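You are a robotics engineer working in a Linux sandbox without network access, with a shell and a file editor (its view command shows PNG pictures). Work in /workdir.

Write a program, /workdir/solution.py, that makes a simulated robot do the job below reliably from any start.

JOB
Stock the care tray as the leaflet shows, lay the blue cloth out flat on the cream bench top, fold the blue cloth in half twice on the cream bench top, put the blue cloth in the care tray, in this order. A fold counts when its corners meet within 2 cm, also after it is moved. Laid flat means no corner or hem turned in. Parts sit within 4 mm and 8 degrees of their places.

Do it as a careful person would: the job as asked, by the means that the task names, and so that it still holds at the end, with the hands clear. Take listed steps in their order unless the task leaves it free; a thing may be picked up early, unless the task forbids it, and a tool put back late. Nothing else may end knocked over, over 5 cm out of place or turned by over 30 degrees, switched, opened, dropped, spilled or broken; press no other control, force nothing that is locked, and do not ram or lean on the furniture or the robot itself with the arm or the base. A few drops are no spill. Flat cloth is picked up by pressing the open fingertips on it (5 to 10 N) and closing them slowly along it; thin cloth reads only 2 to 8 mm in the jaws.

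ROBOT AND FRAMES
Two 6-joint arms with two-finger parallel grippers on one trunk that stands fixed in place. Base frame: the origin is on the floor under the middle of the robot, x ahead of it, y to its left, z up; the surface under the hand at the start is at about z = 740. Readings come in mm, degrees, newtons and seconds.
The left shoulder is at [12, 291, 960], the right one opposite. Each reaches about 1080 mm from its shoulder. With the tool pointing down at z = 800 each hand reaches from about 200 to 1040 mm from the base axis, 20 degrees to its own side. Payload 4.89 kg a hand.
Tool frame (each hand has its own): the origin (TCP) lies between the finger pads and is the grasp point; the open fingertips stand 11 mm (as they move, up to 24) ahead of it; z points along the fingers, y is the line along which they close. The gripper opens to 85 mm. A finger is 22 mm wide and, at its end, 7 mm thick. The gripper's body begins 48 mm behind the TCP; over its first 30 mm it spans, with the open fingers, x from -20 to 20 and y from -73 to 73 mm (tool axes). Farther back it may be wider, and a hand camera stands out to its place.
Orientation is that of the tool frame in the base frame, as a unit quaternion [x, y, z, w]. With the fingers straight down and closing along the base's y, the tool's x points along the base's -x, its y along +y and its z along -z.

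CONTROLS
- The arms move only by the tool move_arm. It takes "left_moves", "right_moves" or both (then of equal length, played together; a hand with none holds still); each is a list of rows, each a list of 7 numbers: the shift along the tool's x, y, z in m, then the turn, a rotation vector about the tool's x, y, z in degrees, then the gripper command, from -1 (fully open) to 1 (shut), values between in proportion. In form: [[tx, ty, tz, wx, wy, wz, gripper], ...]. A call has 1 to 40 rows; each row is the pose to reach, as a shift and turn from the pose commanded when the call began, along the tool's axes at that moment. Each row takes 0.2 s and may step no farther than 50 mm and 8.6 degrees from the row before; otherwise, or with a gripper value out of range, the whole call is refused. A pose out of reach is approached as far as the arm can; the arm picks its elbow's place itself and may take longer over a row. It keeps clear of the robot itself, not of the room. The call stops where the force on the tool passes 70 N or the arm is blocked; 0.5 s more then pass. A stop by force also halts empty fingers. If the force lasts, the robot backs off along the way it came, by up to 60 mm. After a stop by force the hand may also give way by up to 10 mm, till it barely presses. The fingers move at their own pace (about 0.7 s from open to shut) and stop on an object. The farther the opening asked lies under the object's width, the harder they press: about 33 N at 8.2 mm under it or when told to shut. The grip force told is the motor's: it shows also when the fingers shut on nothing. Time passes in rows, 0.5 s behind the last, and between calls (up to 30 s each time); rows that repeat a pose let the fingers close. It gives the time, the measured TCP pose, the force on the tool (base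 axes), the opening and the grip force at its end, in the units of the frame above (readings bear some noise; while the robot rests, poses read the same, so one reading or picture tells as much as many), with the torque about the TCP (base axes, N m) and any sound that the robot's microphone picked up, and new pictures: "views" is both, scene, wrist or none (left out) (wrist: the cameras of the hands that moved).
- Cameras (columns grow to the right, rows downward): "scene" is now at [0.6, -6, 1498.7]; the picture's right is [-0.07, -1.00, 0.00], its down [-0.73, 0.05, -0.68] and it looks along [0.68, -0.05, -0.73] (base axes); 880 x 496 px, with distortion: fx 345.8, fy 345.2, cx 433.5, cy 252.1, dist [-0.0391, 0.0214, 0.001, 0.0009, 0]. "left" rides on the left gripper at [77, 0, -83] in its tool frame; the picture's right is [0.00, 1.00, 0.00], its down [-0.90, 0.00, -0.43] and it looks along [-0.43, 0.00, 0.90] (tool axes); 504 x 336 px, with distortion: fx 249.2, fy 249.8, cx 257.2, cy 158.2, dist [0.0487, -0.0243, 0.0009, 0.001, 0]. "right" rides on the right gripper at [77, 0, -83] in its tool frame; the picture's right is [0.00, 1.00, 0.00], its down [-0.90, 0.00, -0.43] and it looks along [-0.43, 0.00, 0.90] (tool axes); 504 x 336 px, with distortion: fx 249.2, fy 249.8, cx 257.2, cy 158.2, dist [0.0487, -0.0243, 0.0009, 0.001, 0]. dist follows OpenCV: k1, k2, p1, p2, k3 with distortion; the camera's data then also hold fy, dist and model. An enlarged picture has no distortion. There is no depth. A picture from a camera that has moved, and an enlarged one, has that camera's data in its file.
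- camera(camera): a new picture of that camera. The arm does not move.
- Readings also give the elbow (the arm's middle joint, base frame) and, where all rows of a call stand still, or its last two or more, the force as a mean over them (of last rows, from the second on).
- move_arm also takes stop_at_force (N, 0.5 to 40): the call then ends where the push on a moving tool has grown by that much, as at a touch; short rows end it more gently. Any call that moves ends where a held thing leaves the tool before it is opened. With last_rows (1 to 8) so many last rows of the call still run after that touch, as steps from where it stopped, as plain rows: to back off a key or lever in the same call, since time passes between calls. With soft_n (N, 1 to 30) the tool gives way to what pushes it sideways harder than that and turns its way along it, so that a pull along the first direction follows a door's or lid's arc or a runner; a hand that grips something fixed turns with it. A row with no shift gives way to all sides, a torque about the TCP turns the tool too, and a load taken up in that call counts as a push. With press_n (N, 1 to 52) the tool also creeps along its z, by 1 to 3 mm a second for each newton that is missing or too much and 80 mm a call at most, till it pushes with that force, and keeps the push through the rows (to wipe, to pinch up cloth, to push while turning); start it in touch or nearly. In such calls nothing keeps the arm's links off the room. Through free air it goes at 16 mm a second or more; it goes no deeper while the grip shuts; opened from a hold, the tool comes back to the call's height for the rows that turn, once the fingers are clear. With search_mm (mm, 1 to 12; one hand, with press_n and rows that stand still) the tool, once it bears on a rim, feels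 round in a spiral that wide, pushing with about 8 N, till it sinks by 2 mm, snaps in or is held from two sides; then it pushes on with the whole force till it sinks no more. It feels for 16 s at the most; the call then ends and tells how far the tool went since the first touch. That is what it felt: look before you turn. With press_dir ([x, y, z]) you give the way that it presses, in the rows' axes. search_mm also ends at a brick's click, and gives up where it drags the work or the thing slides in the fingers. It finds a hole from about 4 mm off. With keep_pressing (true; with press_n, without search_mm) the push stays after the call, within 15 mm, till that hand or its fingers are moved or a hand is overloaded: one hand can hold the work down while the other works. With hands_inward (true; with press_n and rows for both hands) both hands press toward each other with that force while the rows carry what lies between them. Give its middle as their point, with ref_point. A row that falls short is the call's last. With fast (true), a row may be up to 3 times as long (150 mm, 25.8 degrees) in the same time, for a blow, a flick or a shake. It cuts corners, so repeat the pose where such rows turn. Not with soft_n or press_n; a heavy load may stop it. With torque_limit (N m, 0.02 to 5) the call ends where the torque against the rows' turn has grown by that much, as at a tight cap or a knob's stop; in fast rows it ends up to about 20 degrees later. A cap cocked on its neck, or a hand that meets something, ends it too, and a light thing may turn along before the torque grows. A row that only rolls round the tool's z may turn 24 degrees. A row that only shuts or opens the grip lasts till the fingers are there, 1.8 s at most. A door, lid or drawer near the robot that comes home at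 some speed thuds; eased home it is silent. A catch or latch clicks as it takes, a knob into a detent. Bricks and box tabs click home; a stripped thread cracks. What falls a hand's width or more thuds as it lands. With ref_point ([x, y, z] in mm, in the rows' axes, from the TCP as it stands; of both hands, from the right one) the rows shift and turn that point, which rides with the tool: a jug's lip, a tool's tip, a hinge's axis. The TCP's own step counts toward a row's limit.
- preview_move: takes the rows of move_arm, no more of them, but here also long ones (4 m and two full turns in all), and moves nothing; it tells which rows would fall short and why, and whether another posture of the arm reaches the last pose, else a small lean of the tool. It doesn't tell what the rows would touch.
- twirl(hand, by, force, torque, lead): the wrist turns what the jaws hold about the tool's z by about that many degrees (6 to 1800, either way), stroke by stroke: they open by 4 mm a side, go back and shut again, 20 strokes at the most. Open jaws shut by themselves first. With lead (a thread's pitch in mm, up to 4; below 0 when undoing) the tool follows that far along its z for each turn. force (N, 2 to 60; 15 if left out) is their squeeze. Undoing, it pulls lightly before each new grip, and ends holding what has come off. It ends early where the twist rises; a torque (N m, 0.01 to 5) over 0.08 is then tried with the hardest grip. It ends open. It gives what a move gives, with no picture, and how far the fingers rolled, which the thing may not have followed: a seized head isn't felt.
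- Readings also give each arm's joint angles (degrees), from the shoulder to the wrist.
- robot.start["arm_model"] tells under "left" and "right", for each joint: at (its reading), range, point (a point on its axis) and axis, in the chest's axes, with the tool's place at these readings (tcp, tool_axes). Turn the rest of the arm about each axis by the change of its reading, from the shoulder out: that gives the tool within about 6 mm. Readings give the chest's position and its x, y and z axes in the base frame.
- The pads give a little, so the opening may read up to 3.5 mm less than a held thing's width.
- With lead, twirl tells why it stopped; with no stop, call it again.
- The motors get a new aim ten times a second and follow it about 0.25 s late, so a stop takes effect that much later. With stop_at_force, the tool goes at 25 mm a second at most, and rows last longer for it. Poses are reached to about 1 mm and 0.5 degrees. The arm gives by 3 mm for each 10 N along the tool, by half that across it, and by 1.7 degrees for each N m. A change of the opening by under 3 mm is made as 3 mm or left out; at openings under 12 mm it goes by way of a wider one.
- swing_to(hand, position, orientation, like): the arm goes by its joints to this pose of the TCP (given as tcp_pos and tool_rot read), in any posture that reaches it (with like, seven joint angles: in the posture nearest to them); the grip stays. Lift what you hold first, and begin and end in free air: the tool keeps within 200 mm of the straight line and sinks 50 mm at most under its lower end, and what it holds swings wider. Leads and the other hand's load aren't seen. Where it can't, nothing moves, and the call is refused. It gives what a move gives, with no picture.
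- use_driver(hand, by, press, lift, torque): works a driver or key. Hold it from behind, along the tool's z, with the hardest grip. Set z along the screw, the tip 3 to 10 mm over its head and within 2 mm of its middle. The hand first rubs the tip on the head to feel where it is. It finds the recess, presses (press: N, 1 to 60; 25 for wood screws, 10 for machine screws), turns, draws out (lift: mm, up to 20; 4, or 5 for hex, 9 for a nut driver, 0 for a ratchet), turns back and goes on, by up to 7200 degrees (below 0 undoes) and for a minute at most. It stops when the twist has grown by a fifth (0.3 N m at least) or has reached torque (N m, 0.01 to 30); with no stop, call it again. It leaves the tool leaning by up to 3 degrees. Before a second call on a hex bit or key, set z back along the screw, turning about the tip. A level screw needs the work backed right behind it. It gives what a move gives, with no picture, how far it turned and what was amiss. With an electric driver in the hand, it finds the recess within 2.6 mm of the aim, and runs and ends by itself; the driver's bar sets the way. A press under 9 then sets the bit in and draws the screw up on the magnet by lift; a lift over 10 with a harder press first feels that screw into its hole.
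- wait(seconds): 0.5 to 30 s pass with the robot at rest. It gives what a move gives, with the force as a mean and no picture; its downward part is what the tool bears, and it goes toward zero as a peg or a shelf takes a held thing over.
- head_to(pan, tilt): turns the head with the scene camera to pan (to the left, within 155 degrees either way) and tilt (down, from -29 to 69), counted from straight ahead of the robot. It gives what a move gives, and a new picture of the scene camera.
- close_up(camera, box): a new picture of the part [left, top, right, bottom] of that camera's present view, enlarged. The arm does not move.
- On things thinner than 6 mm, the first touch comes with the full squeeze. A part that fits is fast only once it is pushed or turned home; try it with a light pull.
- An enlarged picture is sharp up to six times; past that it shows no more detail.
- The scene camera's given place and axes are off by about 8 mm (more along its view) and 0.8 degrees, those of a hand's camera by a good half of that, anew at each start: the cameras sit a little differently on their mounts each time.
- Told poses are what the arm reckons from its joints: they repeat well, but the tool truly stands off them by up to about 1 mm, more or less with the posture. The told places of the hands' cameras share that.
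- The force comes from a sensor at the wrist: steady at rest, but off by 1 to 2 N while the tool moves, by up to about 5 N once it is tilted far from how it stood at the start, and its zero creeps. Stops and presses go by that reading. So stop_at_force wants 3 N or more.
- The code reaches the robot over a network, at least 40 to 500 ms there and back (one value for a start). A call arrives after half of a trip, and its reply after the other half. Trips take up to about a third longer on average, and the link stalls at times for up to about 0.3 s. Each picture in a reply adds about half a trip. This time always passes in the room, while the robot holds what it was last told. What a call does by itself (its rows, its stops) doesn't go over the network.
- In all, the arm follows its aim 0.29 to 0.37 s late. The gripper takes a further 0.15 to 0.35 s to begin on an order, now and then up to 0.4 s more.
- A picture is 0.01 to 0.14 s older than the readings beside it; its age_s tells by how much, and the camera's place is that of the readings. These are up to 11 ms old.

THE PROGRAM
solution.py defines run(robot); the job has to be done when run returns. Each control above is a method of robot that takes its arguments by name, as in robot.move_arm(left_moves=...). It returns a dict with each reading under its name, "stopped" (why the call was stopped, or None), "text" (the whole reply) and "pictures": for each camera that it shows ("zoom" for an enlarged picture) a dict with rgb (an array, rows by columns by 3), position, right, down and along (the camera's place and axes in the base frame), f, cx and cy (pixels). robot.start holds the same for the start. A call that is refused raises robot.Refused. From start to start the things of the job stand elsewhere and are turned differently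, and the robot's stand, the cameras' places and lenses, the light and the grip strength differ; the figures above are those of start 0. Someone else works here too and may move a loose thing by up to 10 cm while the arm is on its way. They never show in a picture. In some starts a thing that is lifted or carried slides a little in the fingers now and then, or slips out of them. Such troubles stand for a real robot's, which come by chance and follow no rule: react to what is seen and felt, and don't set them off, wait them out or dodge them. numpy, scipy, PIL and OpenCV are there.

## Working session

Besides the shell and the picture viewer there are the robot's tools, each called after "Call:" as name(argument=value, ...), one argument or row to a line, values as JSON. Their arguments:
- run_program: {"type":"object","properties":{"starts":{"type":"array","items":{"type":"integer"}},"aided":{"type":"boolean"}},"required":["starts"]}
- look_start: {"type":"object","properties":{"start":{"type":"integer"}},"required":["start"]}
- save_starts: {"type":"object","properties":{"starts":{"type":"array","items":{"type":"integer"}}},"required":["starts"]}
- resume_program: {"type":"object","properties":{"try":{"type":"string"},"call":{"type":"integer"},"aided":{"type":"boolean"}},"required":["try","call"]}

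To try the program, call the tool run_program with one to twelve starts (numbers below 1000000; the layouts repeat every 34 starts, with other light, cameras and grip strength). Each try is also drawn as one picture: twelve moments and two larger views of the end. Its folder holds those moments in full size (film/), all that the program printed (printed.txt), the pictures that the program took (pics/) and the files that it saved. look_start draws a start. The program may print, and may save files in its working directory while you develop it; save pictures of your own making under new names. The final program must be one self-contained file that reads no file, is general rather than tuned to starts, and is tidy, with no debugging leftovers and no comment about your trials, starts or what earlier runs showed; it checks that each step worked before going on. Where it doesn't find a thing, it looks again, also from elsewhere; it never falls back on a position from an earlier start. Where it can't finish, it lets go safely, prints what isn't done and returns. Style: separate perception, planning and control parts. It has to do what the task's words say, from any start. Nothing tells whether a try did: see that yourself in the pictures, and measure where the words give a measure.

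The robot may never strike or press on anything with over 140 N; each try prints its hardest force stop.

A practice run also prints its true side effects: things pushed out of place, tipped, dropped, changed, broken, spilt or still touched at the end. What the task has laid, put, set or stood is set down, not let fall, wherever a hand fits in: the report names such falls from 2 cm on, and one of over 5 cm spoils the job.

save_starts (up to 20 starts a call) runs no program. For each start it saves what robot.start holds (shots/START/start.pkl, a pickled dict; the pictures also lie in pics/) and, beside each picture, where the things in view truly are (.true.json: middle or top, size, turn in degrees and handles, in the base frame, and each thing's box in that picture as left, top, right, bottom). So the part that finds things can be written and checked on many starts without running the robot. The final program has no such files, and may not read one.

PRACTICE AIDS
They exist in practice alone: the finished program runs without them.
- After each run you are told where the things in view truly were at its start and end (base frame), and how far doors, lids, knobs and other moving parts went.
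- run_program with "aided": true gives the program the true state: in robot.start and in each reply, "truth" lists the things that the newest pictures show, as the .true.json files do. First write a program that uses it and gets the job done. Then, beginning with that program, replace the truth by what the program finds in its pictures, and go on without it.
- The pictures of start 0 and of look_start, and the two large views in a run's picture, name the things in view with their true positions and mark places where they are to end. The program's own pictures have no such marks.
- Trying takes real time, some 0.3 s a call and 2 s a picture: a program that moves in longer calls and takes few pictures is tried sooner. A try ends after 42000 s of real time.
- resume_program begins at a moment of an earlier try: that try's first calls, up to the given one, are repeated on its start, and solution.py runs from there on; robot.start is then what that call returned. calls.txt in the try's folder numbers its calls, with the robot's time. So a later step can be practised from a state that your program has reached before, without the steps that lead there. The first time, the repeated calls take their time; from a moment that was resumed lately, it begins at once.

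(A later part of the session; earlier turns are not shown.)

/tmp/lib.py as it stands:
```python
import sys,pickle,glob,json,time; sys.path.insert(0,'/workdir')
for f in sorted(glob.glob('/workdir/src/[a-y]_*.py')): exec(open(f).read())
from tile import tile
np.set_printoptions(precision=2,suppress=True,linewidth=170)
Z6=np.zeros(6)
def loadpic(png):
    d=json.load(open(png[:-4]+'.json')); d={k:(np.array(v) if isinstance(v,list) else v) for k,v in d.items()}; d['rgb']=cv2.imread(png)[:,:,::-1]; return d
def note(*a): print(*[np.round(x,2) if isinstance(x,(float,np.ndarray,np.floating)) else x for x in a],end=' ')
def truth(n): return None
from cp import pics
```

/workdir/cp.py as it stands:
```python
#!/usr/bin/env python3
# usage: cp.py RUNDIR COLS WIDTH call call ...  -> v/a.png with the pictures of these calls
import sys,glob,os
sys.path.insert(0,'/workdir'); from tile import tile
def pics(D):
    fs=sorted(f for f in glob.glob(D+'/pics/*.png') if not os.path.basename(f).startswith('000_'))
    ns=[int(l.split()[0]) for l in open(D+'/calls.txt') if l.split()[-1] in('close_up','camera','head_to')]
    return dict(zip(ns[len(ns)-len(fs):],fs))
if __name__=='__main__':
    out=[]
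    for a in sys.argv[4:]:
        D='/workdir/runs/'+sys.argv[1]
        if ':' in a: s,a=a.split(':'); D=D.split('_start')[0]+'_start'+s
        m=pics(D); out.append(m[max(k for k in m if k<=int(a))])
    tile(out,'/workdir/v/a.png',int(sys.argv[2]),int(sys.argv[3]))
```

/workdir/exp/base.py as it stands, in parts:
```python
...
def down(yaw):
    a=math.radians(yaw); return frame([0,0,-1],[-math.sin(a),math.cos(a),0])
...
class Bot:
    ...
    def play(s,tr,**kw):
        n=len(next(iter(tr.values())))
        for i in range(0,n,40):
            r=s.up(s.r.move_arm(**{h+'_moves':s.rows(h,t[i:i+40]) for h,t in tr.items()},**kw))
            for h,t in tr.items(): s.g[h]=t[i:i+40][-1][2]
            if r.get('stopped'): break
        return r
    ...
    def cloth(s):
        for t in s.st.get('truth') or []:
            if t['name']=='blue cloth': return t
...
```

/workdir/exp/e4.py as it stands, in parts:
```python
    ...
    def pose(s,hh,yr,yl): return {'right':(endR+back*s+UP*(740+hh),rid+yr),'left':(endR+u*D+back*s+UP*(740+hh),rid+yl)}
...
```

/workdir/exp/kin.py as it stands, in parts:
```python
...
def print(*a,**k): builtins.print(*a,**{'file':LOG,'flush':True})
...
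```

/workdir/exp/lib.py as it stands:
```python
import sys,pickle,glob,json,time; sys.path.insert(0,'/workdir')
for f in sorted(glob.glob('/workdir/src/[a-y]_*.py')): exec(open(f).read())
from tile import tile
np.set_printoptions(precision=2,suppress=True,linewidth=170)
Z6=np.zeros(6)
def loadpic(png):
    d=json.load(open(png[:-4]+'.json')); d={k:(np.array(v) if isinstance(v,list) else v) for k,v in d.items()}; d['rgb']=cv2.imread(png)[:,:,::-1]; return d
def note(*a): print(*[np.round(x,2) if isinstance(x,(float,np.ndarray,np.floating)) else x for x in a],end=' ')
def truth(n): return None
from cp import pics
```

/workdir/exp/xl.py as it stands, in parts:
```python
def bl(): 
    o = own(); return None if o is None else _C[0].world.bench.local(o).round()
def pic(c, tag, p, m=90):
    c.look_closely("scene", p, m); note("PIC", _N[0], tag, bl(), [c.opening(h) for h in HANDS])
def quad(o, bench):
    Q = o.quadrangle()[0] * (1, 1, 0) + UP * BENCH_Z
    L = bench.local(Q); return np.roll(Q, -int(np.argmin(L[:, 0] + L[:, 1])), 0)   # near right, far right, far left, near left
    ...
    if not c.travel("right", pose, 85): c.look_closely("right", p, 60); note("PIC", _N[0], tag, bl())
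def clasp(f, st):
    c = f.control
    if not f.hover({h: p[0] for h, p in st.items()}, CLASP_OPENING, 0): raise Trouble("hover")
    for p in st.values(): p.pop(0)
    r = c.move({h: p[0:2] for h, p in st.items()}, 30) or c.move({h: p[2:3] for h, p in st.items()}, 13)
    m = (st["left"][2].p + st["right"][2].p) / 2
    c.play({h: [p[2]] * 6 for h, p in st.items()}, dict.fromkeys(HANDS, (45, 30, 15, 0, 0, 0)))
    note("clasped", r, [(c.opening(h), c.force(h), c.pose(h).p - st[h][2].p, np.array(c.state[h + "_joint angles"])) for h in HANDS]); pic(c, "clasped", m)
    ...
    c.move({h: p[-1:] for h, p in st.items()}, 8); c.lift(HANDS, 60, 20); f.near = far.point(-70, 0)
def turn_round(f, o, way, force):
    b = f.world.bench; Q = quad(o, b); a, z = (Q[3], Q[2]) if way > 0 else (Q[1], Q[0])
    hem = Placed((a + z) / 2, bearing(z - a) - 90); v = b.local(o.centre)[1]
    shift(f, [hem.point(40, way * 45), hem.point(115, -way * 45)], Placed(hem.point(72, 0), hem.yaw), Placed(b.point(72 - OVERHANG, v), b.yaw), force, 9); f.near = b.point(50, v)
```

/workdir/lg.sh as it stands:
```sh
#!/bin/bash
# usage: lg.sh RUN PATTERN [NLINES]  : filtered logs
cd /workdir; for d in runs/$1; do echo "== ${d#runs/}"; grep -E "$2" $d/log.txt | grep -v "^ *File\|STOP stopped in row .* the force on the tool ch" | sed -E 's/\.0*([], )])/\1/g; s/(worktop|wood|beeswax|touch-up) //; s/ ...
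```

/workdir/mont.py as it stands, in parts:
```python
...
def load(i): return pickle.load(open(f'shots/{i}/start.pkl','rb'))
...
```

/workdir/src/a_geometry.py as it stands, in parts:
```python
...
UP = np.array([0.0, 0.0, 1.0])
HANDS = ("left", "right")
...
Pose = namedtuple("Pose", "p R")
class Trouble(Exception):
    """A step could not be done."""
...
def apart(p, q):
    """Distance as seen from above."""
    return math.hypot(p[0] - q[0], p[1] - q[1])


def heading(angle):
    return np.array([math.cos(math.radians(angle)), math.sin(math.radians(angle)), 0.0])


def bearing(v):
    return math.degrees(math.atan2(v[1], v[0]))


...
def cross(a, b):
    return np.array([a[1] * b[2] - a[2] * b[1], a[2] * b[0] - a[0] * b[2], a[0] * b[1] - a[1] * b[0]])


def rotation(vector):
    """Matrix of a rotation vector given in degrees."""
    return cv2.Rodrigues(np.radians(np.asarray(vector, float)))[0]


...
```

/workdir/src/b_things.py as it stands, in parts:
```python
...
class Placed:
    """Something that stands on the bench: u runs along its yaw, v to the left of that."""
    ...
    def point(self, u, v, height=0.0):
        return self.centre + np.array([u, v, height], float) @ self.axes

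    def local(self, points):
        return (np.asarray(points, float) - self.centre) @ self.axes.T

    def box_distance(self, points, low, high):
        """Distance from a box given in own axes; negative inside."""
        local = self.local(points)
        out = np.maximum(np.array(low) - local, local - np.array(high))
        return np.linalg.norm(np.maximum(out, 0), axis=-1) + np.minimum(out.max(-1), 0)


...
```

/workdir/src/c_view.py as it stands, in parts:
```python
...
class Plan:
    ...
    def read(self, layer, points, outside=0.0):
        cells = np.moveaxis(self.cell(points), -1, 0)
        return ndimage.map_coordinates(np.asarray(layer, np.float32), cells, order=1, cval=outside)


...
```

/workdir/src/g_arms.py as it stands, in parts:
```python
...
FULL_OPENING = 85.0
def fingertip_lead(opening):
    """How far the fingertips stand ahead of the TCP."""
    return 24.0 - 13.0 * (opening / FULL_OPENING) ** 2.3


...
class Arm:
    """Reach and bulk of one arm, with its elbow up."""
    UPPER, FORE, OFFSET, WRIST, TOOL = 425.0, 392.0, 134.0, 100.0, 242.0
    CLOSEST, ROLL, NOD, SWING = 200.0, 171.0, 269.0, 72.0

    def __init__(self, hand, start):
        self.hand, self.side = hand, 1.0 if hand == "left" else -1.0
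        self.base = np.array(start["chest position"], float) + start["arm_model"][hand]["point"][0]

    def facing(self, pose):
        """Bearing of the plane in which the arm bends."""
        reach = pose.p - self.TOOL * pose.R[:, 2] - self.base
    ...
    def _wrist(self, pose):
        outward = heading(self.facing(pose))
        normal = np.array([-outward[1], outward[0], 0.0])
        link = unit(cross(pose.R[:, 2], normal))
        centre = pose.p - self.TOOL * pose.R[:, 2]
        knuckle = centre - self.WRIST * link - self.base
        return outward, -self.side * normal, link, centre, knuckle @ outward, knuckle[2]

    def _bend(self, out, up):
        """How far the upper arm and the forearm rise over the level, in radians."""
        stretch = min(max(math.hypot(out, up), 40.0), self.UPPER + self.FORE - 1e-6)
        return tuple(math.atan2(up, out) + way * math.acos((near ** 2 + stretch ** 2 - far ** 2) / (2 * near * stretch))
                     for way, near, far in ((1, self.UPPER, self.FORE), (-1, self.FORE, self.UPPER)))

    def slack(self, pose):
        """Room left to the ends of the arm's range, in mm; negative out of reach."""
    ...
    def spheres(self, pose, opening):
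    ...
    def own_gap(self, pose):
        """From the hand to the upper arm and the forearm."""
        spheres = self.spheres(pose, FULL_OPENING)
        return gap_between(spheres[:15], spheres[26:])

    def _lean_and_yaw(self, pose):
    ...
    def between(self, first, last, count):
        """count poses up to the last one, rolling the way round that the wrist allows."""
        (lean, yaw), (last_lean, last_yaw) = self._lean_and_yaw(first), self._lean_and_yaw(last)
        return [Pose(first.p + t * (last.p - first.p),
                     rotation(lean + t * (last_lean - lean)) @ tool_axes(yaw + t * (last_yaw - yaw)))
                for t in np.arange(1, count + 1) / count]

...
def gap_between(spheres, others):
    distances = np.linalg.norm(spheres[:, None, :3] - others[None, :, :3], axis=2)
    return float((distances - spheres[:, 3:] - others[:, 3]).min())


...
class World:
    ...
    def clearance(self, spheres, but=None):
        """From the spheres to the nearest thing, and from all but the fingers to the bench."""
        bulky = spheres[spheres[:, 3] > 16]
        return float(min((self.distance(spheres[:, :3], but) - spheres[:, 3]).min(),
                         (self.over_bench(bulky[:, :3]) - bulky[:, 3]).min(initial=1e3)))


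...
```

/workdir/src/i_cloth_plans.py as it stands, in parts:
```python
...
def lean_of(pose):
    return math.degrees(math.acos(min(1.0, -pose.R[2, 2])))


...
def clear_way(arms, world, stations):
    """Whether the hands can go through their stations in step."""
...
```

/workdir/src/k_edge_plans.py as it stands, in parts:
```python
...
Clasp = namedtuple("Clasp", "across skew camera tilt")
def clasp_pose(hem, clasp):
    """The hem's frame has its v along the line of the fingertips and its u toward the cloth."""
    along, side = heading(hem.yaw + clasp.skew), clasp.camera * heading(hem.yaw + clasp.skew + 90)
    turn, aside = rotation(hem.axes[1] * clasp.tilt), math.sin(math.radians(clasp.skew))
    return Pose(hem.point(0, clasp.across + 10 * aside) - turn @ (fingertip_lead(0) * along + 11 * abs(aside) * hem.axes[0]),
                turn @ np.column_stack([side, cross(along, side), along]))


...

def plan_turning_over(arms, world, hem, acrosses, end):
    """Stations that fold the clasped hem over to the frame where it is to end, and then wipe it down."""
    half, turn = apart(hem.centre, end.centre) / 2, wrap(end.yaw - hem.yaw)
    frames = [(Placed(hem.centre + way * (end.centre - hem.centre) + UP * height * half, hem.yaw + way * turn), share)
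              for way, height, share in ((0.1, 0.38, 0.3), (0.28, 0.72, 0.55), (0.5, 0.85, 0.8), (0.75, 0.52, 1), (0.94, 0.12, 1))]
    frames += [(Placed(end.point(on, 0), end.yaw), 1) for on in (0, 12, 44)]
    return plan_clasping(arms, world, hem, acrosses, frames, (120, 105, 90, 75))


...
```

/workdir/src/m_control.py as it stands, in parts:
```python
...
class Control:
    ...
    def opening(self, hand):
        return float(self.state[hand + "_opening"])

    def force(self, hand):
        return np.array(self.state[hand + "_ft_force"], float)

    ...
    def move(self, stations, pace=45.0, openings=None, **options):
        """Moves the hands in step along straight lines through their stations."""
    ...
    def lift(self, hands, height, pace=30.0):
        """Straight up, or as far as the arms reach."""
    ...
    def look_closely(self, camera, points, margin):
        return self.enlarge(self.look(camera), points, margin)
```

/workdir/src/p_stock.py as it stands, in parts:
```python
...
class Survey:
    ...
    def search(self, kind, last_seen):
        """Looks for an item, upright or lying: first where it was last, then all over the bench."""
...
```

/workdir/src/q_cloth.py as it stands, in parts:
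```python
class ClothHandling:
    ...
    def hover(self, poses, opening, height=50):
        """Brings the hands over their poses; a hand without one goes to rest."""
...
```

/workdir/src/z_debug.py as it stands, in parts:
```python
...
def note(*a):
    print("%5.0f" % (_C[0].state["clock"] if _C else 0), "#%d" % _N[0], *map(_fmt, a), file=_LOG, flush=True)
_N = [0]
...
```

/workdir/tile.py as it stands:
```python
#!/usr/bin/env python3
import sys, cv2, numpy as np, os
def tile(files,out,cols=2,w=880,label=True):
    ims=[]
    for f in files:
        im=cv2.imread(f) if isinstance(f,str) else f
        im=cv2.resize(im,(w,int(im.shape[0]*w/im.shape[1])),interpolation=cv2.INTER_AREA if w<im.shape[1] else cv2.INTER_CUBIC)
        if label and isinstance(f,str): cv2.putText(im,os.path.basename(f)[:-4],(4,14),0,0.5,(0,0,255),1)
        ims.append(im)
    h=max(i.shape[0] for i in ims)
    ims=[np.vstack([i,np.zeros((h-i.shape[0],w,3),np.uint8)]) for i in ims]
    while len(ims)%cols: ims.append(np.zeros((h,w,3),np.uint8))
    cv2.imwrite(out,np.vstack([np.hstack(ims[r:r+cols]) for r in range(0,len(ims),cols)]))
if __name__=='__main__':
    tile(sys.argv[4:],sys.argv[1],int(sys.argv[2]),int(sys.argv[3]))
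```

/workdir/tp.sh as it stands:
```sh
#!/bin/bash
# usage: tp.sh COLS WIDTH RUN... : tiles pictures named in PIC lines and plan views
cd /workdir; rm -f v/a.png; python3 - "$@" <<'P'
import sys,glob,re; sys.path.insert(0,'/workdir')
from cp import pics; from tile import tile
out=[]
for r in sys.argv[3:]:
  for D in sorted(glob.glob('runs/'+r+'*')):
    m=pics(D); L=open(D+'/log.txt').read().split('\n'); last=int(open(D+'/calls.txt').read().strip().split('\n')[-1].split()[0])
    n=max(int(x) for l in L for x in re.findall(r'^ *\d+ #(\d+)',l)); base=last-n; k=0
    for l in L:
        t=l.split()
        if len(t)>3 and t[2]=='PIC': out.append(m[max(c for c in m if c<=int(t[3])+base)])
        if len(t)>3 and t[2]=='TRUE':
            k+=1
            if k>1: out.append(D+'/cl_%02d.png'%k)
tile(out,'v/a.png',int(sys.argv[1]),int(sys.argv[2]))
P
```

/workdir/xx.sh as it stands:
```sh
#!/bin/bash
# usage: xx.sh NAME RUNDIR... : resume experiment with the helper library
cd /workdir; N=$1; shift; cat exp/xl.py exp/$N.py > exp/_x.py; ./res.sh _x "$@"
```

Call:
run_program(
  starts=[10],
)

```text
start 10: the program ran to its end; ended at 80 s after 702 calls; force stops 0; side effects: none; picture: runs/050_start10/film.png
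truly, at the start (base frame, mm): care tray middle [647.0, -115.0, 760.0], turned -86.0 degrees; worktop oil bottle middle [798.0, -370.0, 793.0], turned -179.0 degrees; wood soap bottle middle [849.0, -128.0, 789.0], turned 134.0 degrees; beeswax jar middle [635.0, -391.0, 766.0], turned -161.0 degrees; touch-up stick middle [869.0, -188.0, 775.0], turned -147.0 degrees; touch-up pen middle [809.0, -35.0, 776.0], turned -96.0 degrees; blue cloth middle [681.0, 215.0, 757.0], its own corners [[636.0, 325.0, 741.0], [649.0, 232.0, 746.0], [786.0, 138.0, 741.0], [610.0, 160.0, 741.0]], 25% lying open; cream bench top top [880.0, 50.0, 740.0], turned -90.0 degrees; care tray top [644.0, -70.0, 746.0], turned -86.0 degrees
truly, at the end (base frame, mm): care tray middle [647.0, -115.0, 760.0], turned -86.0 degrees; worktop oil bottle middle [798.0, -370.0, 793.0], turned -179.0 degrees; wood soap bottle middle [849.0, -128.0, 789.0], turned 134.0 degrees; beeswax jar middle [635.0, -391.0, 766.0], turned -161.0 degrees; touch-up stick middle [869.0, -188.0, 775.0], turned -147.0 degrees; touch-up pen middle [809.0, -35.0, 776.0], turned -96.0 degrees; blue cloth middle [681.0, 215.0, 757.0], its own corners [[636.0, 325.0, 741.0], [649.0, 232.0, 746.0], [786.0, 138.0, 741.0], [610.0, 160.0, 741.0]], 25% lying open; cream bench top top [880.0, 50.0, 740.0], turned -90.0 degrees; care tray top [644.0, -70.0, 746.0], turned -86.0 degrees
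```

```bash
cd /workdir; cat runs/050_start10/log.txt | cut -c1-300 | head; python3 - <<'P'
import pickle,re,collections
o=pickle.load(open('runs/050_start10/map.pkl','rb'))
for x in o[:5]: print([round(float(a)) for a in x[0]],x[2][:420])
print(collections.Counter(m.group(1) if (m:=re.search(r'\(row \d+: ([^;]*);',x[2])) else 'ok' for x in o))
P
```

```text
    5 #2 (stopped text left hand would fall short pictures)
    5 #2 (stopped text left hand would fall short pictures)
    5 #2 700
[184, -21, 1, 6, 742] left hand would fall short: row 12, 13, 14, 15, 16, 17, 18, 19, 20, 21, 22, 23, 24, 25, 26, 27, 28, 29, 30, 31, 32, 33, 34 (row 12: joint 4 at its end (1 is at the shoulder); short by 25.0 mm and 10.0 degrees; no clear posture reaches the last pose from here; it does with the tool turned by [11.0, 28.0, -1.0] degrees about the base axes)
[318, 37, -1, 34, 742] left hand would fall short: row 25, 26, 27, 28, 29, 30, 31, 32, 33, 34 (row 25: the arm would meet the robot's body; short by 9.0 mm and 0.0 degrees; no clear posture reaches the last pose from here; it does with the tool turned by [-7.0, 12.0, 5.0] degrees about the base axes)
[113, 39, 1, 5, 790] left hand would fall short: row 12, 13, 14, 15, 16, 17, 18, 19, 20, 21, 22, 23, 24, 25, 26, 27, 28, 29, 30, 31, 32, 33, 34 (row 12: the arm would meet the robot's body; short by 6.0 mm and 3.0 degrees; no clear posture reaches the last pose from here; it does with the tool turned by [-9.0, 12.0, 1.0] degrees about the base axes)
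[352, -42, -1, 12, 790] left hand would fall short: row 15, 16, 17, 18, 19, 20, 21, 22, 23, 24, 25, 26, 27, 28, 29, 30, 31, 32, 33, 34 (row 15: the arm would meet the robot's body; short by 8.0 mm and 0.0 degrees; no clear posture reaches the last pose from here; it does with the tool turned by [-3.0, 0.0, -15.0] degrees about the base axes)
[356, 4, 1, 22, 742] left hand would fall short: row 13, 14, 15, 16, 17, 18, 19, 20, 21, 22, 23, 24, 25, 26, 27, 28, 29, 30, 31, 32, 33, 34 (row 13: joint 4 at its end (1 is at the shoulder); short by 9.0 mm and 0.0 degrees; no clear posture reaches the last pose from here; it does with the tool turned by [7.0, 21.0, 20.0] degrees about the base axes)
Counter({"the arm would meet the robot's body": 410, 'joint 4 at its end (1 is at the shoulder)': 132, 'joint 3 at its end (1 is at the shoulder)': 61, 'ok': 48, 'joint 6 at its end (1 is at the shoulder)': 22, 'the arm would meet the other arm': 22, 'joint 5 at its end (1 is at the shoulder)': 5})
```

```bash
cd /workdir && cat > exp/t_map.py <<'P'
exec(open('/workdir/exp/lib.py').read())
import re
st=pickle.load(open('shots/10/start.pkl','rb')); a=Arm('left',st)
o=pickle.load(open('runs/050_start10/map.pkl','rb'))
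good,bad,why=[],[],[]
for par,poses,txt in o:
    m=re.search(r'\(row (\d+): ([^;]*);',txt); k=int(m.group(1))-1 if m else len(poses)
    P=[Pose(*p) for p in poses]; good+=P[5:max(k-1,5)]
    if m: bad.append((P[k],m.group(2),k,par))
def J(p):
    outward,inward,link,centre,out,up=a._wrist(p); r=np.degrees(a._bend(out,up))
    return np.array([90-r[0],r[0]-r[1],90-r[1]+math.degrees(math.atan2(link[2],link@outward)),math.hypot(out,up),math.degrees(math.asin(p.R[:,2]@inward)),apart(centre,a.base)])
if __name__=='__main__':
    G=np.array([J(p) for p in good]); print('good',G.min(0),G.max(0))
    for w in('joint 4','joint 3','joint 5'):
        B=np.array([J(p) for p,y,k,_ in bad if y.startswith(w) and k>11]); print(w,len(B),np.percentile(B,(10,50,90),axis=0) if len(B) else '')
    S=np.array([a.spheres(p,60) for p in good]); Bd=[b for b in bad if 'body' in b[1] and b[2]>11]; SB=np.array([a.spheres(b[0],60) for b in Bd]); print(len(good),len(Bd))
    import matplotlib; 
P
python3 exp/t_map.py 2>&1 | tail -20; python3 tile.py v/a.png 2 800 runs/049_start10/film/11_507s.png runs/049_start10/film/08_494s.png
```

```text
good [ 13.56   0.01  48.03 156.11 -82.07 227.87] [ 84.36 158.46 275.05 820.78  85.46 901.38]
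joint 4 76 [[ 65.67 120.52 274.22 258.06 -44.06 267.43]
 [ 71.34 134.72 275.12 315.99   6.01 295.  ]
 [ 77.05 143.46 276.21 406.29  38.31 348.22]]
joint 3 0 
joint 5 4 [[ 67.46  92.69 184.24 442.56 -82.35 465.06]
 [ 70.87 101.27 210.52 518.55 -81.57 563.49]
 [ 72.34 114.43 223.11 564.24 -81.27 611.81]]
10309 409
Traceback (most recent call last):
  File "/workdir/exp/t_map.py", line 18, in <module>
    import matplotlib;
    ^^^^^^^^^^^^^^^^^
ModuleNotFoundError: No module named 'matplotlib'
```

View /workdir/v/a.png

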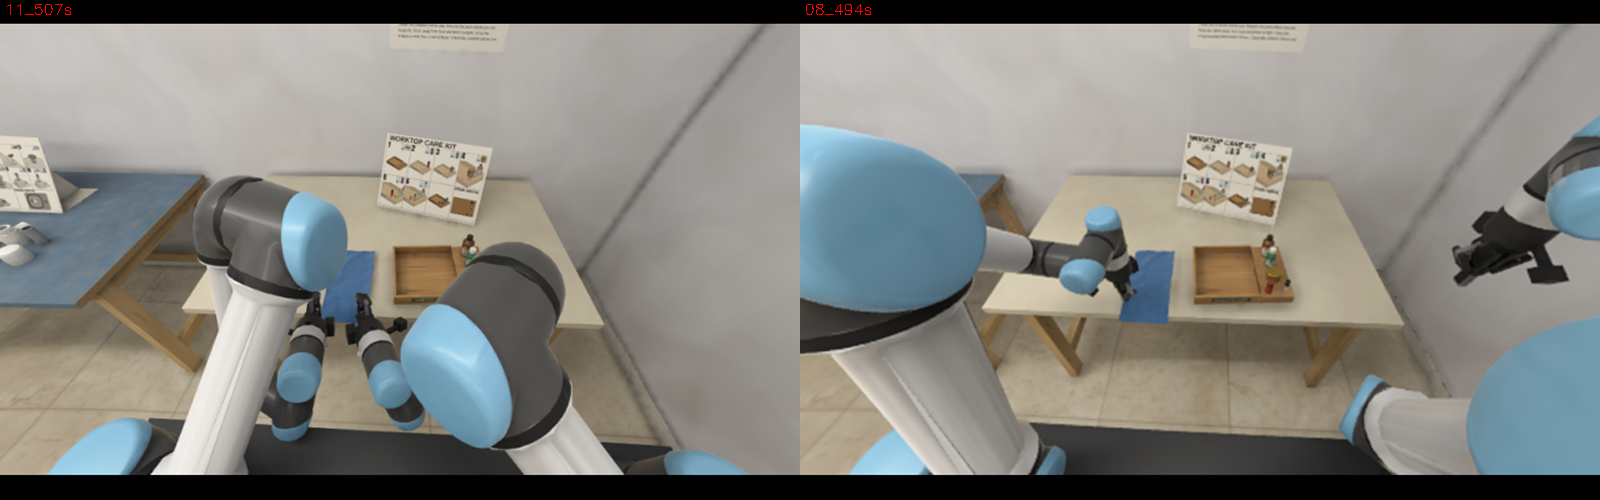

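```bash
cd /workdir && sed -i 's/^    import matplotlib; //' exp/t_map.py && cat >> exp/t_map.py <<'P'
    from scipy.optimize import minimize
    O=Placed((0,0,0),0)
    def d(S,q): return (O.box_distance(S[:,9:,:3],(-500,-q[3],q[2]),(q[0],q[3],q[1]))-S[:,9:,3]).min(1)
    def cost(q): return np.mean(np.maximum(-d(S[::7],q),0))*12+np.mean(np.minimum(np.maximum(d(SB,q)+8,0),30))
    for q0 in ((200,800,0,550),(200,800,740,550)):
        q=minimize(cost,q0,method='Nelder-Mead',options=dict(initial_simplex=np.vstack([q0,q0+np.eye(4)*30]))).x
        print(q,cost(q),'good',np.percentile(d(S,q),(0,0.1,1,5)),'bad',np.percentile(d(SB,q),(0,10,50,80,90,95,100)))
    D=d(SB,q)
    for i in np.argsort(-D)[:24]: print(np.round(Bd[i][3]),Bd[i][0].p,'%.0f own %.0f'%(D[i],a.own_gap(Bd[i][0])),J(Bd[i][0]).round())
    print('own good',np.percentile([a.own_gap(p) for p in good[::3]],(0,1,5)))
P
python3 exp/t_map.py 2>&1 | tail -28
```

```text
10309 409
[174.13 808.16   9.09 590.3 ] 3.8617155599476205 good [-19.94 -12.17  -2.14   8.71] bad [-43.63 -23.21 -14.79  -7.48   3.66  21.66 108.63]
[175.5  807.9  743.24 586.73] 3.517502140793325 good [-17.72 -10.14  -1.28   8.95] bad [-30.38 -20.96 -14.77  -7.66   2.72  22.56 121.14]
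[160.  33.   1.   7. 742.] [554.07 152.14 744.98] 121 own -26 [ 76.  99. 248. 533. -71. 497.]
[-114.   22.    1.    7.  742.] [ 563.81 -119.37  745.16] 108 own 2 [ 83.  64. 211. 691. -76. 691.]
[367. -37.  -1.  37. 790.] [469.3  375.38 805.35] 80 own 139 [ 33. 160. 186. 142.  61. 274.]
[395. -43.  -1.  44. 742.] [402.   404.07 759.44] 79 own 96 [ 29. 160. 150. 147.  50. 261.]
[408. -16.   1.  43. 790.] [481.05 411.88 807.97] 72 own 127 [ 38. 161. 224. 136.  43. 259.]
[389.  -8.   1.  45. 790.] [482.13 390.38 807.83] 64 own 121 [ 41. 161. 238. 140.  29. 252.]
[446. -32.  -1.  34. 742.] [448.34 453.06 756.76] 56 own 140 [ 42. 159. 180. 150.  59. 270.]
[341.  -7.   1.  44. 790.] [471.9  342.95 807.45] 54 own 106 [ 45. 161. 248. 140.  22. 244.]
[325. -29.   1.  41. 790.] [480.01 331.95 807.11] 53 own 124 [ 45. 160. 227. 142.  52. 262.]
[318. -37.  -1.  37. 790.] [479.34 326.24 805.37] 49 own 134 [ 46. 160. 215. 148.  61. 270.]
[391.  -9.   1.  41. 790.] [490.79 393.01 806.59] 46 own 109 [ 47. 160. 246. 147.  33. 250.]
[357. -13.   1.  40. 790.] [490.25 360.63 806.72] 42 own 107 [ 48. 159. 247. 149.  36. 251.]
[168. -10.   1.  44. 790.] [361.66 170.24 807.86] 39 own 82 [ 46. 160. 252. 147.  -7. 244.]
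[-42.  38.   1.  18. 790.] [425.59 -50.5  798.09] 35 own 107 [ 49.  95. 109. 552. -72. 645.]
[380. -41.  -1.  30. 742.] [468.13 389.11 754.86] 34 own 159 [ 48. 156. 181. 171.  65. 280.]
[286.  36.   1.  12. 742.] [464.6  278.   747.18] 34 own -24 [ 76. 123. 266. 392. -65. 353.]
[242.  28.  -1.   7. 742.] [473.83 235.12 745.04] 30 own -34 [ 78. 117. 272. 426. -62. 362.]
[355.  -7.   1.  38. 790.] [500.15 357.03 805.5 ] 28 own 109 [ 51. 157. 255. 167.  26. 253.]
[445.   7.  -1.  38. 790.] [500.34 443.55 805.63] 26 own 100 [ 51. 156. 257. 170.  17. 252.]
[159. -36.  -1.  43. 790.] [441.21 167.1  807.77] 25 own 116 [ 52. 155. 251. 177.  40. 264.]
[339. -28.   1.  44. 742.] [481.08 345.85 760.34] 23 own 136 [ 53. 157. 230. 163.  50. 271.]
[337. -30.  -1.  43. 742.] [480.89 344.16 760.03] 22 own 139 [ 53. 157. 227. 165.  52. 273.]
[331.   2.   1.  34. 790.] [499.7  330.19 803.52] 21 own 81 [ 56. 153. 265. 196.   5. 258.]
[364.  -2.  -1.  36. 790.] [510.12 364.49 804.25] 20 own 100 [ 53. 154. 260. 184.  20. 258.]
own good [-25.31  -7.58  24.17]
```

```bash
cd /workdir && python3 - <<'P'
p='src/g_arms.py'; s=open(p).read()
s=s.replace('''        """From the hand to the upper arm and the forearm."""
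        spheres = self.spheres(pose, FULL_OPENING)
        return gap_between(spheres[:15], spheres[26:])
''','''        """From the hand to the upper arm and the forearm, and from the arm to the plate that it stands on."""
        spheres = self.spheres(pose, FULL_OPENING)
        plate = Placed(self.base, 0).box_distance(spheres[9:, :3], (-500, -1100, -900), (109, 1100, -158))
        return min(gap_between(spheres[:15], spheres[26:]) - 5, (plate - spheres[9:, 3]).min())
''').replace("200.0, 171.0, 269.0, 72.0","205.0, 171.0, 271.0, 70.0")
open(p,'w').write(s)
P
cat > exp/t_edge.py <<'P'
exec(open('/workdir/exp/lib.py').read())
st=pickle.load(open('shots/0/start.pkl','rb')); a=Arm('left',st)
for ex in (440,470,500,530,575):
  for y in (-200,-100,0,100,200,300,400):
    row=[]
    for skew in (-45,-30,-15,0,15,30,45):
        c=[]
        for cam in (1,-1):
            def ok(t):
                P=clasp_pose(Placed((ex-3,y,742),0),Clasp(0,skew,cam,t)); back=max(0,26-35*math.sin(math.radians(t)))
                return all(a.slack(p)>3 and a.own_gap(p)>0 for p in (P,Pose(P.p-(back,0,0),P.R),Pose(P.p-(back,0,-35),P.R)))
            c.append('%2d'%next((t for t in range(0,71,3) if ok(t)),99))
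        row.append('/'.join(c))
    print(ex,'%4d'%y,'  '.join(row))
P
python3 exp/t_edge.py
```

```text
440 -200 12/12  42/42  42/42  39/39  30/30  24/24  12/12
440 -100 12/12  45/45  45/45  39/39  33/33  24/45  12/12
440    0 24/24  48/48  45/45  42/42  36/36  24/33  18/18
440  100 42/42  57/57  48/48  45/45  39/39  33/33  27/27
440  200 99/99  99/99  99/99  60/60  42/42  39/39  30/33
440  300 99/99  99/99  99/99  99/99  69/69  45/45  39/39
440  400 63/63  99/99  99/99  99/99  99/99  99/99  48/48
470 -200  0/ 0  24/24  39/39  36/36  30/30  24/48   6/ 6
470 -100  0/ 0  27/27  39/39  39/39  33/33  24/39  15/15
470    0  0/ 0  33/33  42/42  39/39  36/36  27/27  24/24
470  100  0/ 0  39/39  45/45  42/42  39/39  33/33  27/45
470  200 69/69  69/69  63/63  45/45  42/42  39/39  30/30
470  300 66/66  99/99  99/99  69/69  57/57  42/42  36/36
470  400  3/ 3  69/69  99/99  99/99  99/99  60/60  36/33
500 -200  0/ 0   0/ 0  21/21  30/30  30/30  24/45  12/12
500 -100  0/ 0   0/ 0  24/24  33/33  30/30  24/33  21/21
500    0  0/ 0   0/ 0  27/27  36/36  33/33  24/24  24/24
500  100  0/ 0   0/ 0  30/30  36/36  36/36  30/30  30/42
500  200 57/57  60/60  36/36  39/39  39/39  33/33  30/30
500  300 57/57  66/66  66/66  60/60  39/39  30/30  27/27
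500  400 51/42  60/60  66/66  66/66  63/63  30/24  36/30
530 -200  0/ 0   0/ 0   0/ 0   3/ 0  18/18  24/39  18/18
530 -100  0/ 0   0/ 0   0/ 0   6/ 0  15/15  24/24  21/21
530    0  0/ 0   0/ 0   0/ 0   9/ 3  12/ 9  24/24  27/27
530  100  0/ 0   0/ 0   0/ 0  12/ 6  15/12  21/21  30/36
530  200  0/ 0   0/ 0   0/ 0   9/ 0  18/15  21/15  30/30
530  300 45/45  57/57  57/57   0/ 0  18/12  24/21  24/24
530  400 27/27  51/51  60/60  57/57  30/30  24/18  33/27
575 -200  0/ 0   0/ 0   0/ 0   0/ 0  18/18  24/30  21/21
575 -100  0/ 0   0/ 0   0/ 0   3/ 0   9/ 9  24/24  24/24
575    0  0/ 0   0/ 0   0/ 0   6/ 0  12/ 6  24/24  30/42
575  100  0/ 0   0/ 0   0/ 0   6/ 0  12/ 9  18/18  30/30
575  200  0/ 0   0/ 0   0/ 0   0/ 0  15/ 9  18/15  30/30
575  300 30/30   0/ 0   0/ 0   0/ 0  12/ 3  21/15  24/18
575  400 36/30  36/36  36/36  27/27   0/ 0  18/12  27/21
```

```bash
cd /workdir && python3 - <<'P'
p='src/k_edge_plans.py'; s=open(p).read()
s='''

OVERHANG, CLASP_DEPTH, CLASP_OPENING = 25.0, 22.0, 70.0

# A hand's hold on the two faces of a hem: its place along the hem, by how much its fingers point aside,
# on which side its camera is, and by how much its fingers point down.
Clasp = namedtuple("Clasp", "across skew camera tilt")
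# The poses of the open hand on its way under the hem, and those of the shut hand from there on; or both by hand.
Clasping = namedtuple("Clasping", "cost coming going")


def clasp_pose(hem, clasp, opening=0.0):
    """The hem's frame has its v along the line of the fingertips and its u toward the cloth."""
    along, side = heading(hem.yaw + clasp.skew), clasp.camera * heading(hem.yaw + clasp.skew + 90)
    turn, aside = rotation(hem.axes[1] * clasp.tilt), math.sin(math.radians(clasp.skew))
    return Pose(hem.point(0, clasp.across + 10 * aside) - turn @ (fingertip_lead(opening) * along + 11 * abs(aside) * hem.axes[0]),
                turn @ np.column_stack([side, cross(along, side), along]))


def scooping(hem, clasp):
    """The open hand comes down before the hem, goes in round it and raises it on the lower finger."""
    onward, _, upward = (rotation(hem.axes[1] * clasp.tilt) @ hem.axes.T).T
    sine, cosine, hold = -onward[2], upward[2], clasp_pose(hem, clasp, CLASP_OPENING)
    before = -onward * max(0.0, CLASP_DEPTH + 10 - sine * CLASP_OPENING / 2) / cosine
    shifts = (before + UP * 55, before, onward * 1.4 * CLASP_DEPTH * (1 - cosine), upward * (CLASP_OPENING / 2 - 2))
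    return ([clasp_pose(Placed(hem.point(70, 0, 150), hem.yaw), clasp._replace(tilt=85))]
            + [Pose(hold.p + shift, hold.R) for shift in shifts])


def clasp_ways(arm, world, hem, across, frames, last_tilts):
    """The ways for one hand to clasp the hem and take it through the frames, each with its share of the hand's turn."""
    ways = []
    for skew, camera in itertools.product(range(-50, 51, 10), (1, -1)):
        for tilt in (38, 30, 45, 22, 52):
            clasp = Clasp(across, skew, camera, tilt)
            coming, hold = scooping(hem, clasp), clasp_pose(hem, clasp)
            if all(arm.slack(pose) > 3 for pose in coming + [hold]) and min(map(arm.own_gap, (coming[2], hold))) > 0:
                for rank, last in enumerate(last_tilts):
                    going = [clasp_pose(frame, clasp._replace(tilt=tilt + share * (last - tilt))) for frame, share in frames]
                    if all(arm.slack(pose) > 5 for pose in going) and all(
                            world.clearance(arm.spheres(pose, 26.0)) > 4 for pose in going[::-1]):
                        ways.append(Clasping(0.05 * (tilt - 34) ** 2 + 0.02 * skew ** 2 + 5 * rank, coming, [hold] + going))
                        break
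                break
    return ways


def plan_clasping(arms, world, hem, acrosses, frames, last_tilts):
    """The best way for both hands to clasp the hem and take it through the frames, or None."""
    ways = [clasp_ways(arms[hand], world, hem, across, frames, last_tilts) for hand, across in zip(HANDS, acrosses)]
    for pair in sorted(itertools.product(*ways), key=lambda pair: pair[0].cost + pair[1].cost):
        costs, coming, going = (dict(zip(HANDS, each)) for each in zip(*pair))
        spheres = [arms[hand].spheres(coming[hand][-1], CLASP_OPENING) for hand in HANDS]
        if (gap_between(*spheres) > 12 and min(map(world.clearance, spheres)) > 3
                and clear_way(arms, world, {hand: coming[hand] + going[hand] for hand in HANDS})):
            return Clasping(sum(costs.values()), coming, going)
    return None


'''+s[s.index('def plan_turning_over'):]
s=s.replace("((0.1, 0.38, 0.3), (0.28, 0.72, 0.55), (0.5, 0.85, 0.8),","((0.1, 0.38, 0.35), (0.28, 0.72, 0.65), (0.5, 0.85, 0.85),")
open(p,'w').write(s)
p='exp/xl.py'; s=open(p).read()
s=s[:s.index('def clasp(')]+'''def clasp(f, plan):
    c = f.control
    if not f.hover({h: p[0] for h, p in plan.coming.items()}, CLASP_OPENING, 0): raise Trouble("hover")
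    m = (plan.going["left"][0].p + plan.going["right"][0].p) / 2
    if c.move({h: p[1:2] for h, p in plan.coming.items()}, 30) or c.move({h: p[2:] for h, p in plan.coming.items()}, 10): raise Trouble("coming")
    for h in HANDS: c.look_closely(h, c.pose(h).p, 50); note("PIC", _N[0], "scooped", bl())
    c.play({h: f.arms[h].between(plan.coming[h][-1], p[0], 5) + [p[0]] * 3 for h, p in plan.going.items()}, dict.fromkeys(HANDS, (50, 36, 22, 0, 0, 0, 0, 0)))
    note("clasped", [(c.opening(h), c.force(h), c.pose(h).p - plan.going[h][0].p) for h in HANDS])
    for h in HANDS: c.look_closely(h, c.pose(h).p, 50); note("PIC", _N[0], "clasped", bl())
def turn_over(f, o):
    c = f.control; b = f.world.bench; Q = quad(o, b); L = b.local(Q); v = (L[0, 1] + L[3, 1]) / 2; w = (L[3, 1] - L[0, 1]) / 2
    hem = Placed(b.point(CLASP_DEPTH - OVERHANG, v, 4), b.yaw); far = Placed((Q[1] + Q[2]) / 2, bearing(Q[2] - Q[1]) - 90)
    end = Placed(far.point((L[0, 0] + L[3, 0]) / 2 + 3, 0, 9), far.yaw)
    t = time.time(); plan = plan_turning_over(f.arms, f.world, hem, (w - 15, 15 - w), end); st = plan.going
    note("OVER", plan.cost, time.time() - t, L.round(), [(lean_of(p[0]), bearing(p[0].R[:, 2]), p[0].R[1, 0], lean_of(p[-1])) for p in st.values()])
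    clasp(f, plan)
    c.move({h: p[1:4] for h, p in st.items()}, 20); pic(c, "apex", b.point(120, v, 50), 170)
    c.move({h: p[4:-2] for h, p in st.items()}, 20); pic(c, "down", b.point(200, v, 10), 110)
    c.play({h: [p[-2]] * 2 for h, p in st.items()}, dict.fromkeys(HANDS, 26)); c.look_closely("left", c.pose("left").p, 50); note("PIC", _N[0], "open", bl())
    c.move({h: p[-1:] for h, p in st.items()}, 8); c.lift(HANDS, 60, 20); f.near = far.point(-70, 0)
'''+s[s.index('def turn_round'):]
open(p,'w').write(s)
P
./xx.sh x1 046_start10
```

```text
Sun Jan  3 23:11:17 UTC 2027
```

Call:
resume_program(
  try="046_start10",
  call=330,
  aided=true,
)

```text
start 10: the program ran to its end; ended at 569 s after 59 calls; force stops 0; side effects: none; picture: runs/051_start10/film.png
truly, at the start (base frame, mm): care tray middle [647.0, -115.0, 760.0], turned -86.0 degrees; worktop oil bottle middle [798.0, -370.0, 793.0], turned -179.0 degrees; wood soap bottle middle [849.0, -128.0, 789.0], turned 134.0 degrees; beeswax jar middle [635.0, -391.0, 766.0], turned -161.0 degrees; touch-up stick middle [869.0, -188.0, 775.0], turned -147.0 degrees; touch-up pen middle [809.0, -35.0, 776.0], turned -96.0 degrees; blue cloth middle [681.0, 215.0, 757.0], its own corners [[636.0, 325.0, 741.0], [649.0, 232.0, 746.0], [786.0, 138.0, 741.0], [610.0, 160.0, 741.0]], 25% lying open; cream bench top top [880.0, 50.0, 740.0], turned -90.0 degrees; care tray top [644.0, -70.0, 746.0], turned -86.0 degrees
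truly, at the end (base frame, mm): care tray middle [647.0, -115.0, 760.0], turned -86.0 degrees; worktop oil bottle middle [731.0, -214.0, 799.0], turned -87.0 degrees; wood soap bottle middle [680.0, -218.0, 795.0], turned -82.0 degrees; touch-up stick middle [566.0, -201.0, 781.0], turned -177.0 degrees; touch-up pen middle [569.0, -252.0, 782.0], turned -76.0 degrees; blue cloth middle [530.0, 191.0, 743.0], its own corners [[454.0, 263.0, 735.0], [463.0, 253.0, 736.0], [467.0, 256.0, 734.0], [460.0, 258.0, 739.0]], 27% lying open; cream bench top top [880.0, 50.0, 740.0], turned -90.0 degrees; care tray top [644.0, -70.0, 746.0], turned -86.0 degrees
```

```bash
cd /workdir; W=330 ./lg.sh '051_*' '.' | grep -v TRUE | tail -n +7; ./tp.sh 4 480 051
```

```text
496 #18 GAP shifted ((8 [-5,6,1]) (8 [-6,6,0])) sil [147,295,145,290] [134,294,139,292] 5.66 0.51
496 #18 OVER 21.9 0.24 [[-18,59,0],[272,58,0],[272,205,0],[-24,204,0]] ((45.9 13.9 0.99 31.5) (54.7 24.7 -0.94 24.8))
510 #24 PIC 24 scooped [[-14,204,23],[268,205,1],[273,199,1],[-12,198,18]]
510 #26 PIC 26 scooped [[-14,204,23],[268,205,1],[273,199,1],[-12,198,18]]
513 #27 clasped ((2.10 [1.8,1.2,7.1] [0.8,-0.4,2.6]) (2.30 [1.1,2,1.6] [0,0.5,1.2]))
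513 #29 PIC 29 clasped [[-19,203,24],[264,199,1],[270,194,1],[-14,198,18]]
513 #31 PIC 31 clasped [[-19,203,24],[264,199,1],[270,194,1],[-14,198,18]]
517 #34 PIC 34 apex [[134,202,135],[264,198,2],[270,194,1],[132,198,130]] (2.10 2.30)
521 #37 PIC 37 down [[265,204,29],[270,198,2],[273,194,1],[262,199,25]] (2.10 2.30)
524 #40 PIC 40 open [[286,205,23],[281,198,1],[284,195,0],[281,199,20]]
535 #46 GAP fold2 14 [0,1,2,3] [[-12,-7,0],[-10,-10,0],[-7,-5,2]] sil [152,141,148,147] [140,138,149,145] 9.44 0.26
535 #46 SHIFT 0.28 ((0 0 -99.4 -0.11) (8 8 80.6 -180.1))
553 #50 shifted (([4.9,0.1,18.5] [4.4,-0.2,2.5]) ([2.8,-2.8,18.8] [4.3,2.3,1.1]))
561 #55 GAP turned 15 [2,0,1,3] [[-13,7,1],[-4,-3,2],[-7,2,5]] sil [150,152,148,144] [147,143,145,148] 8.52 0.26
568 #59 PIC 59 droop [[-25,213,-5],[-16,203,-4],[-12,206,-6],[-19,208,-1]]
```

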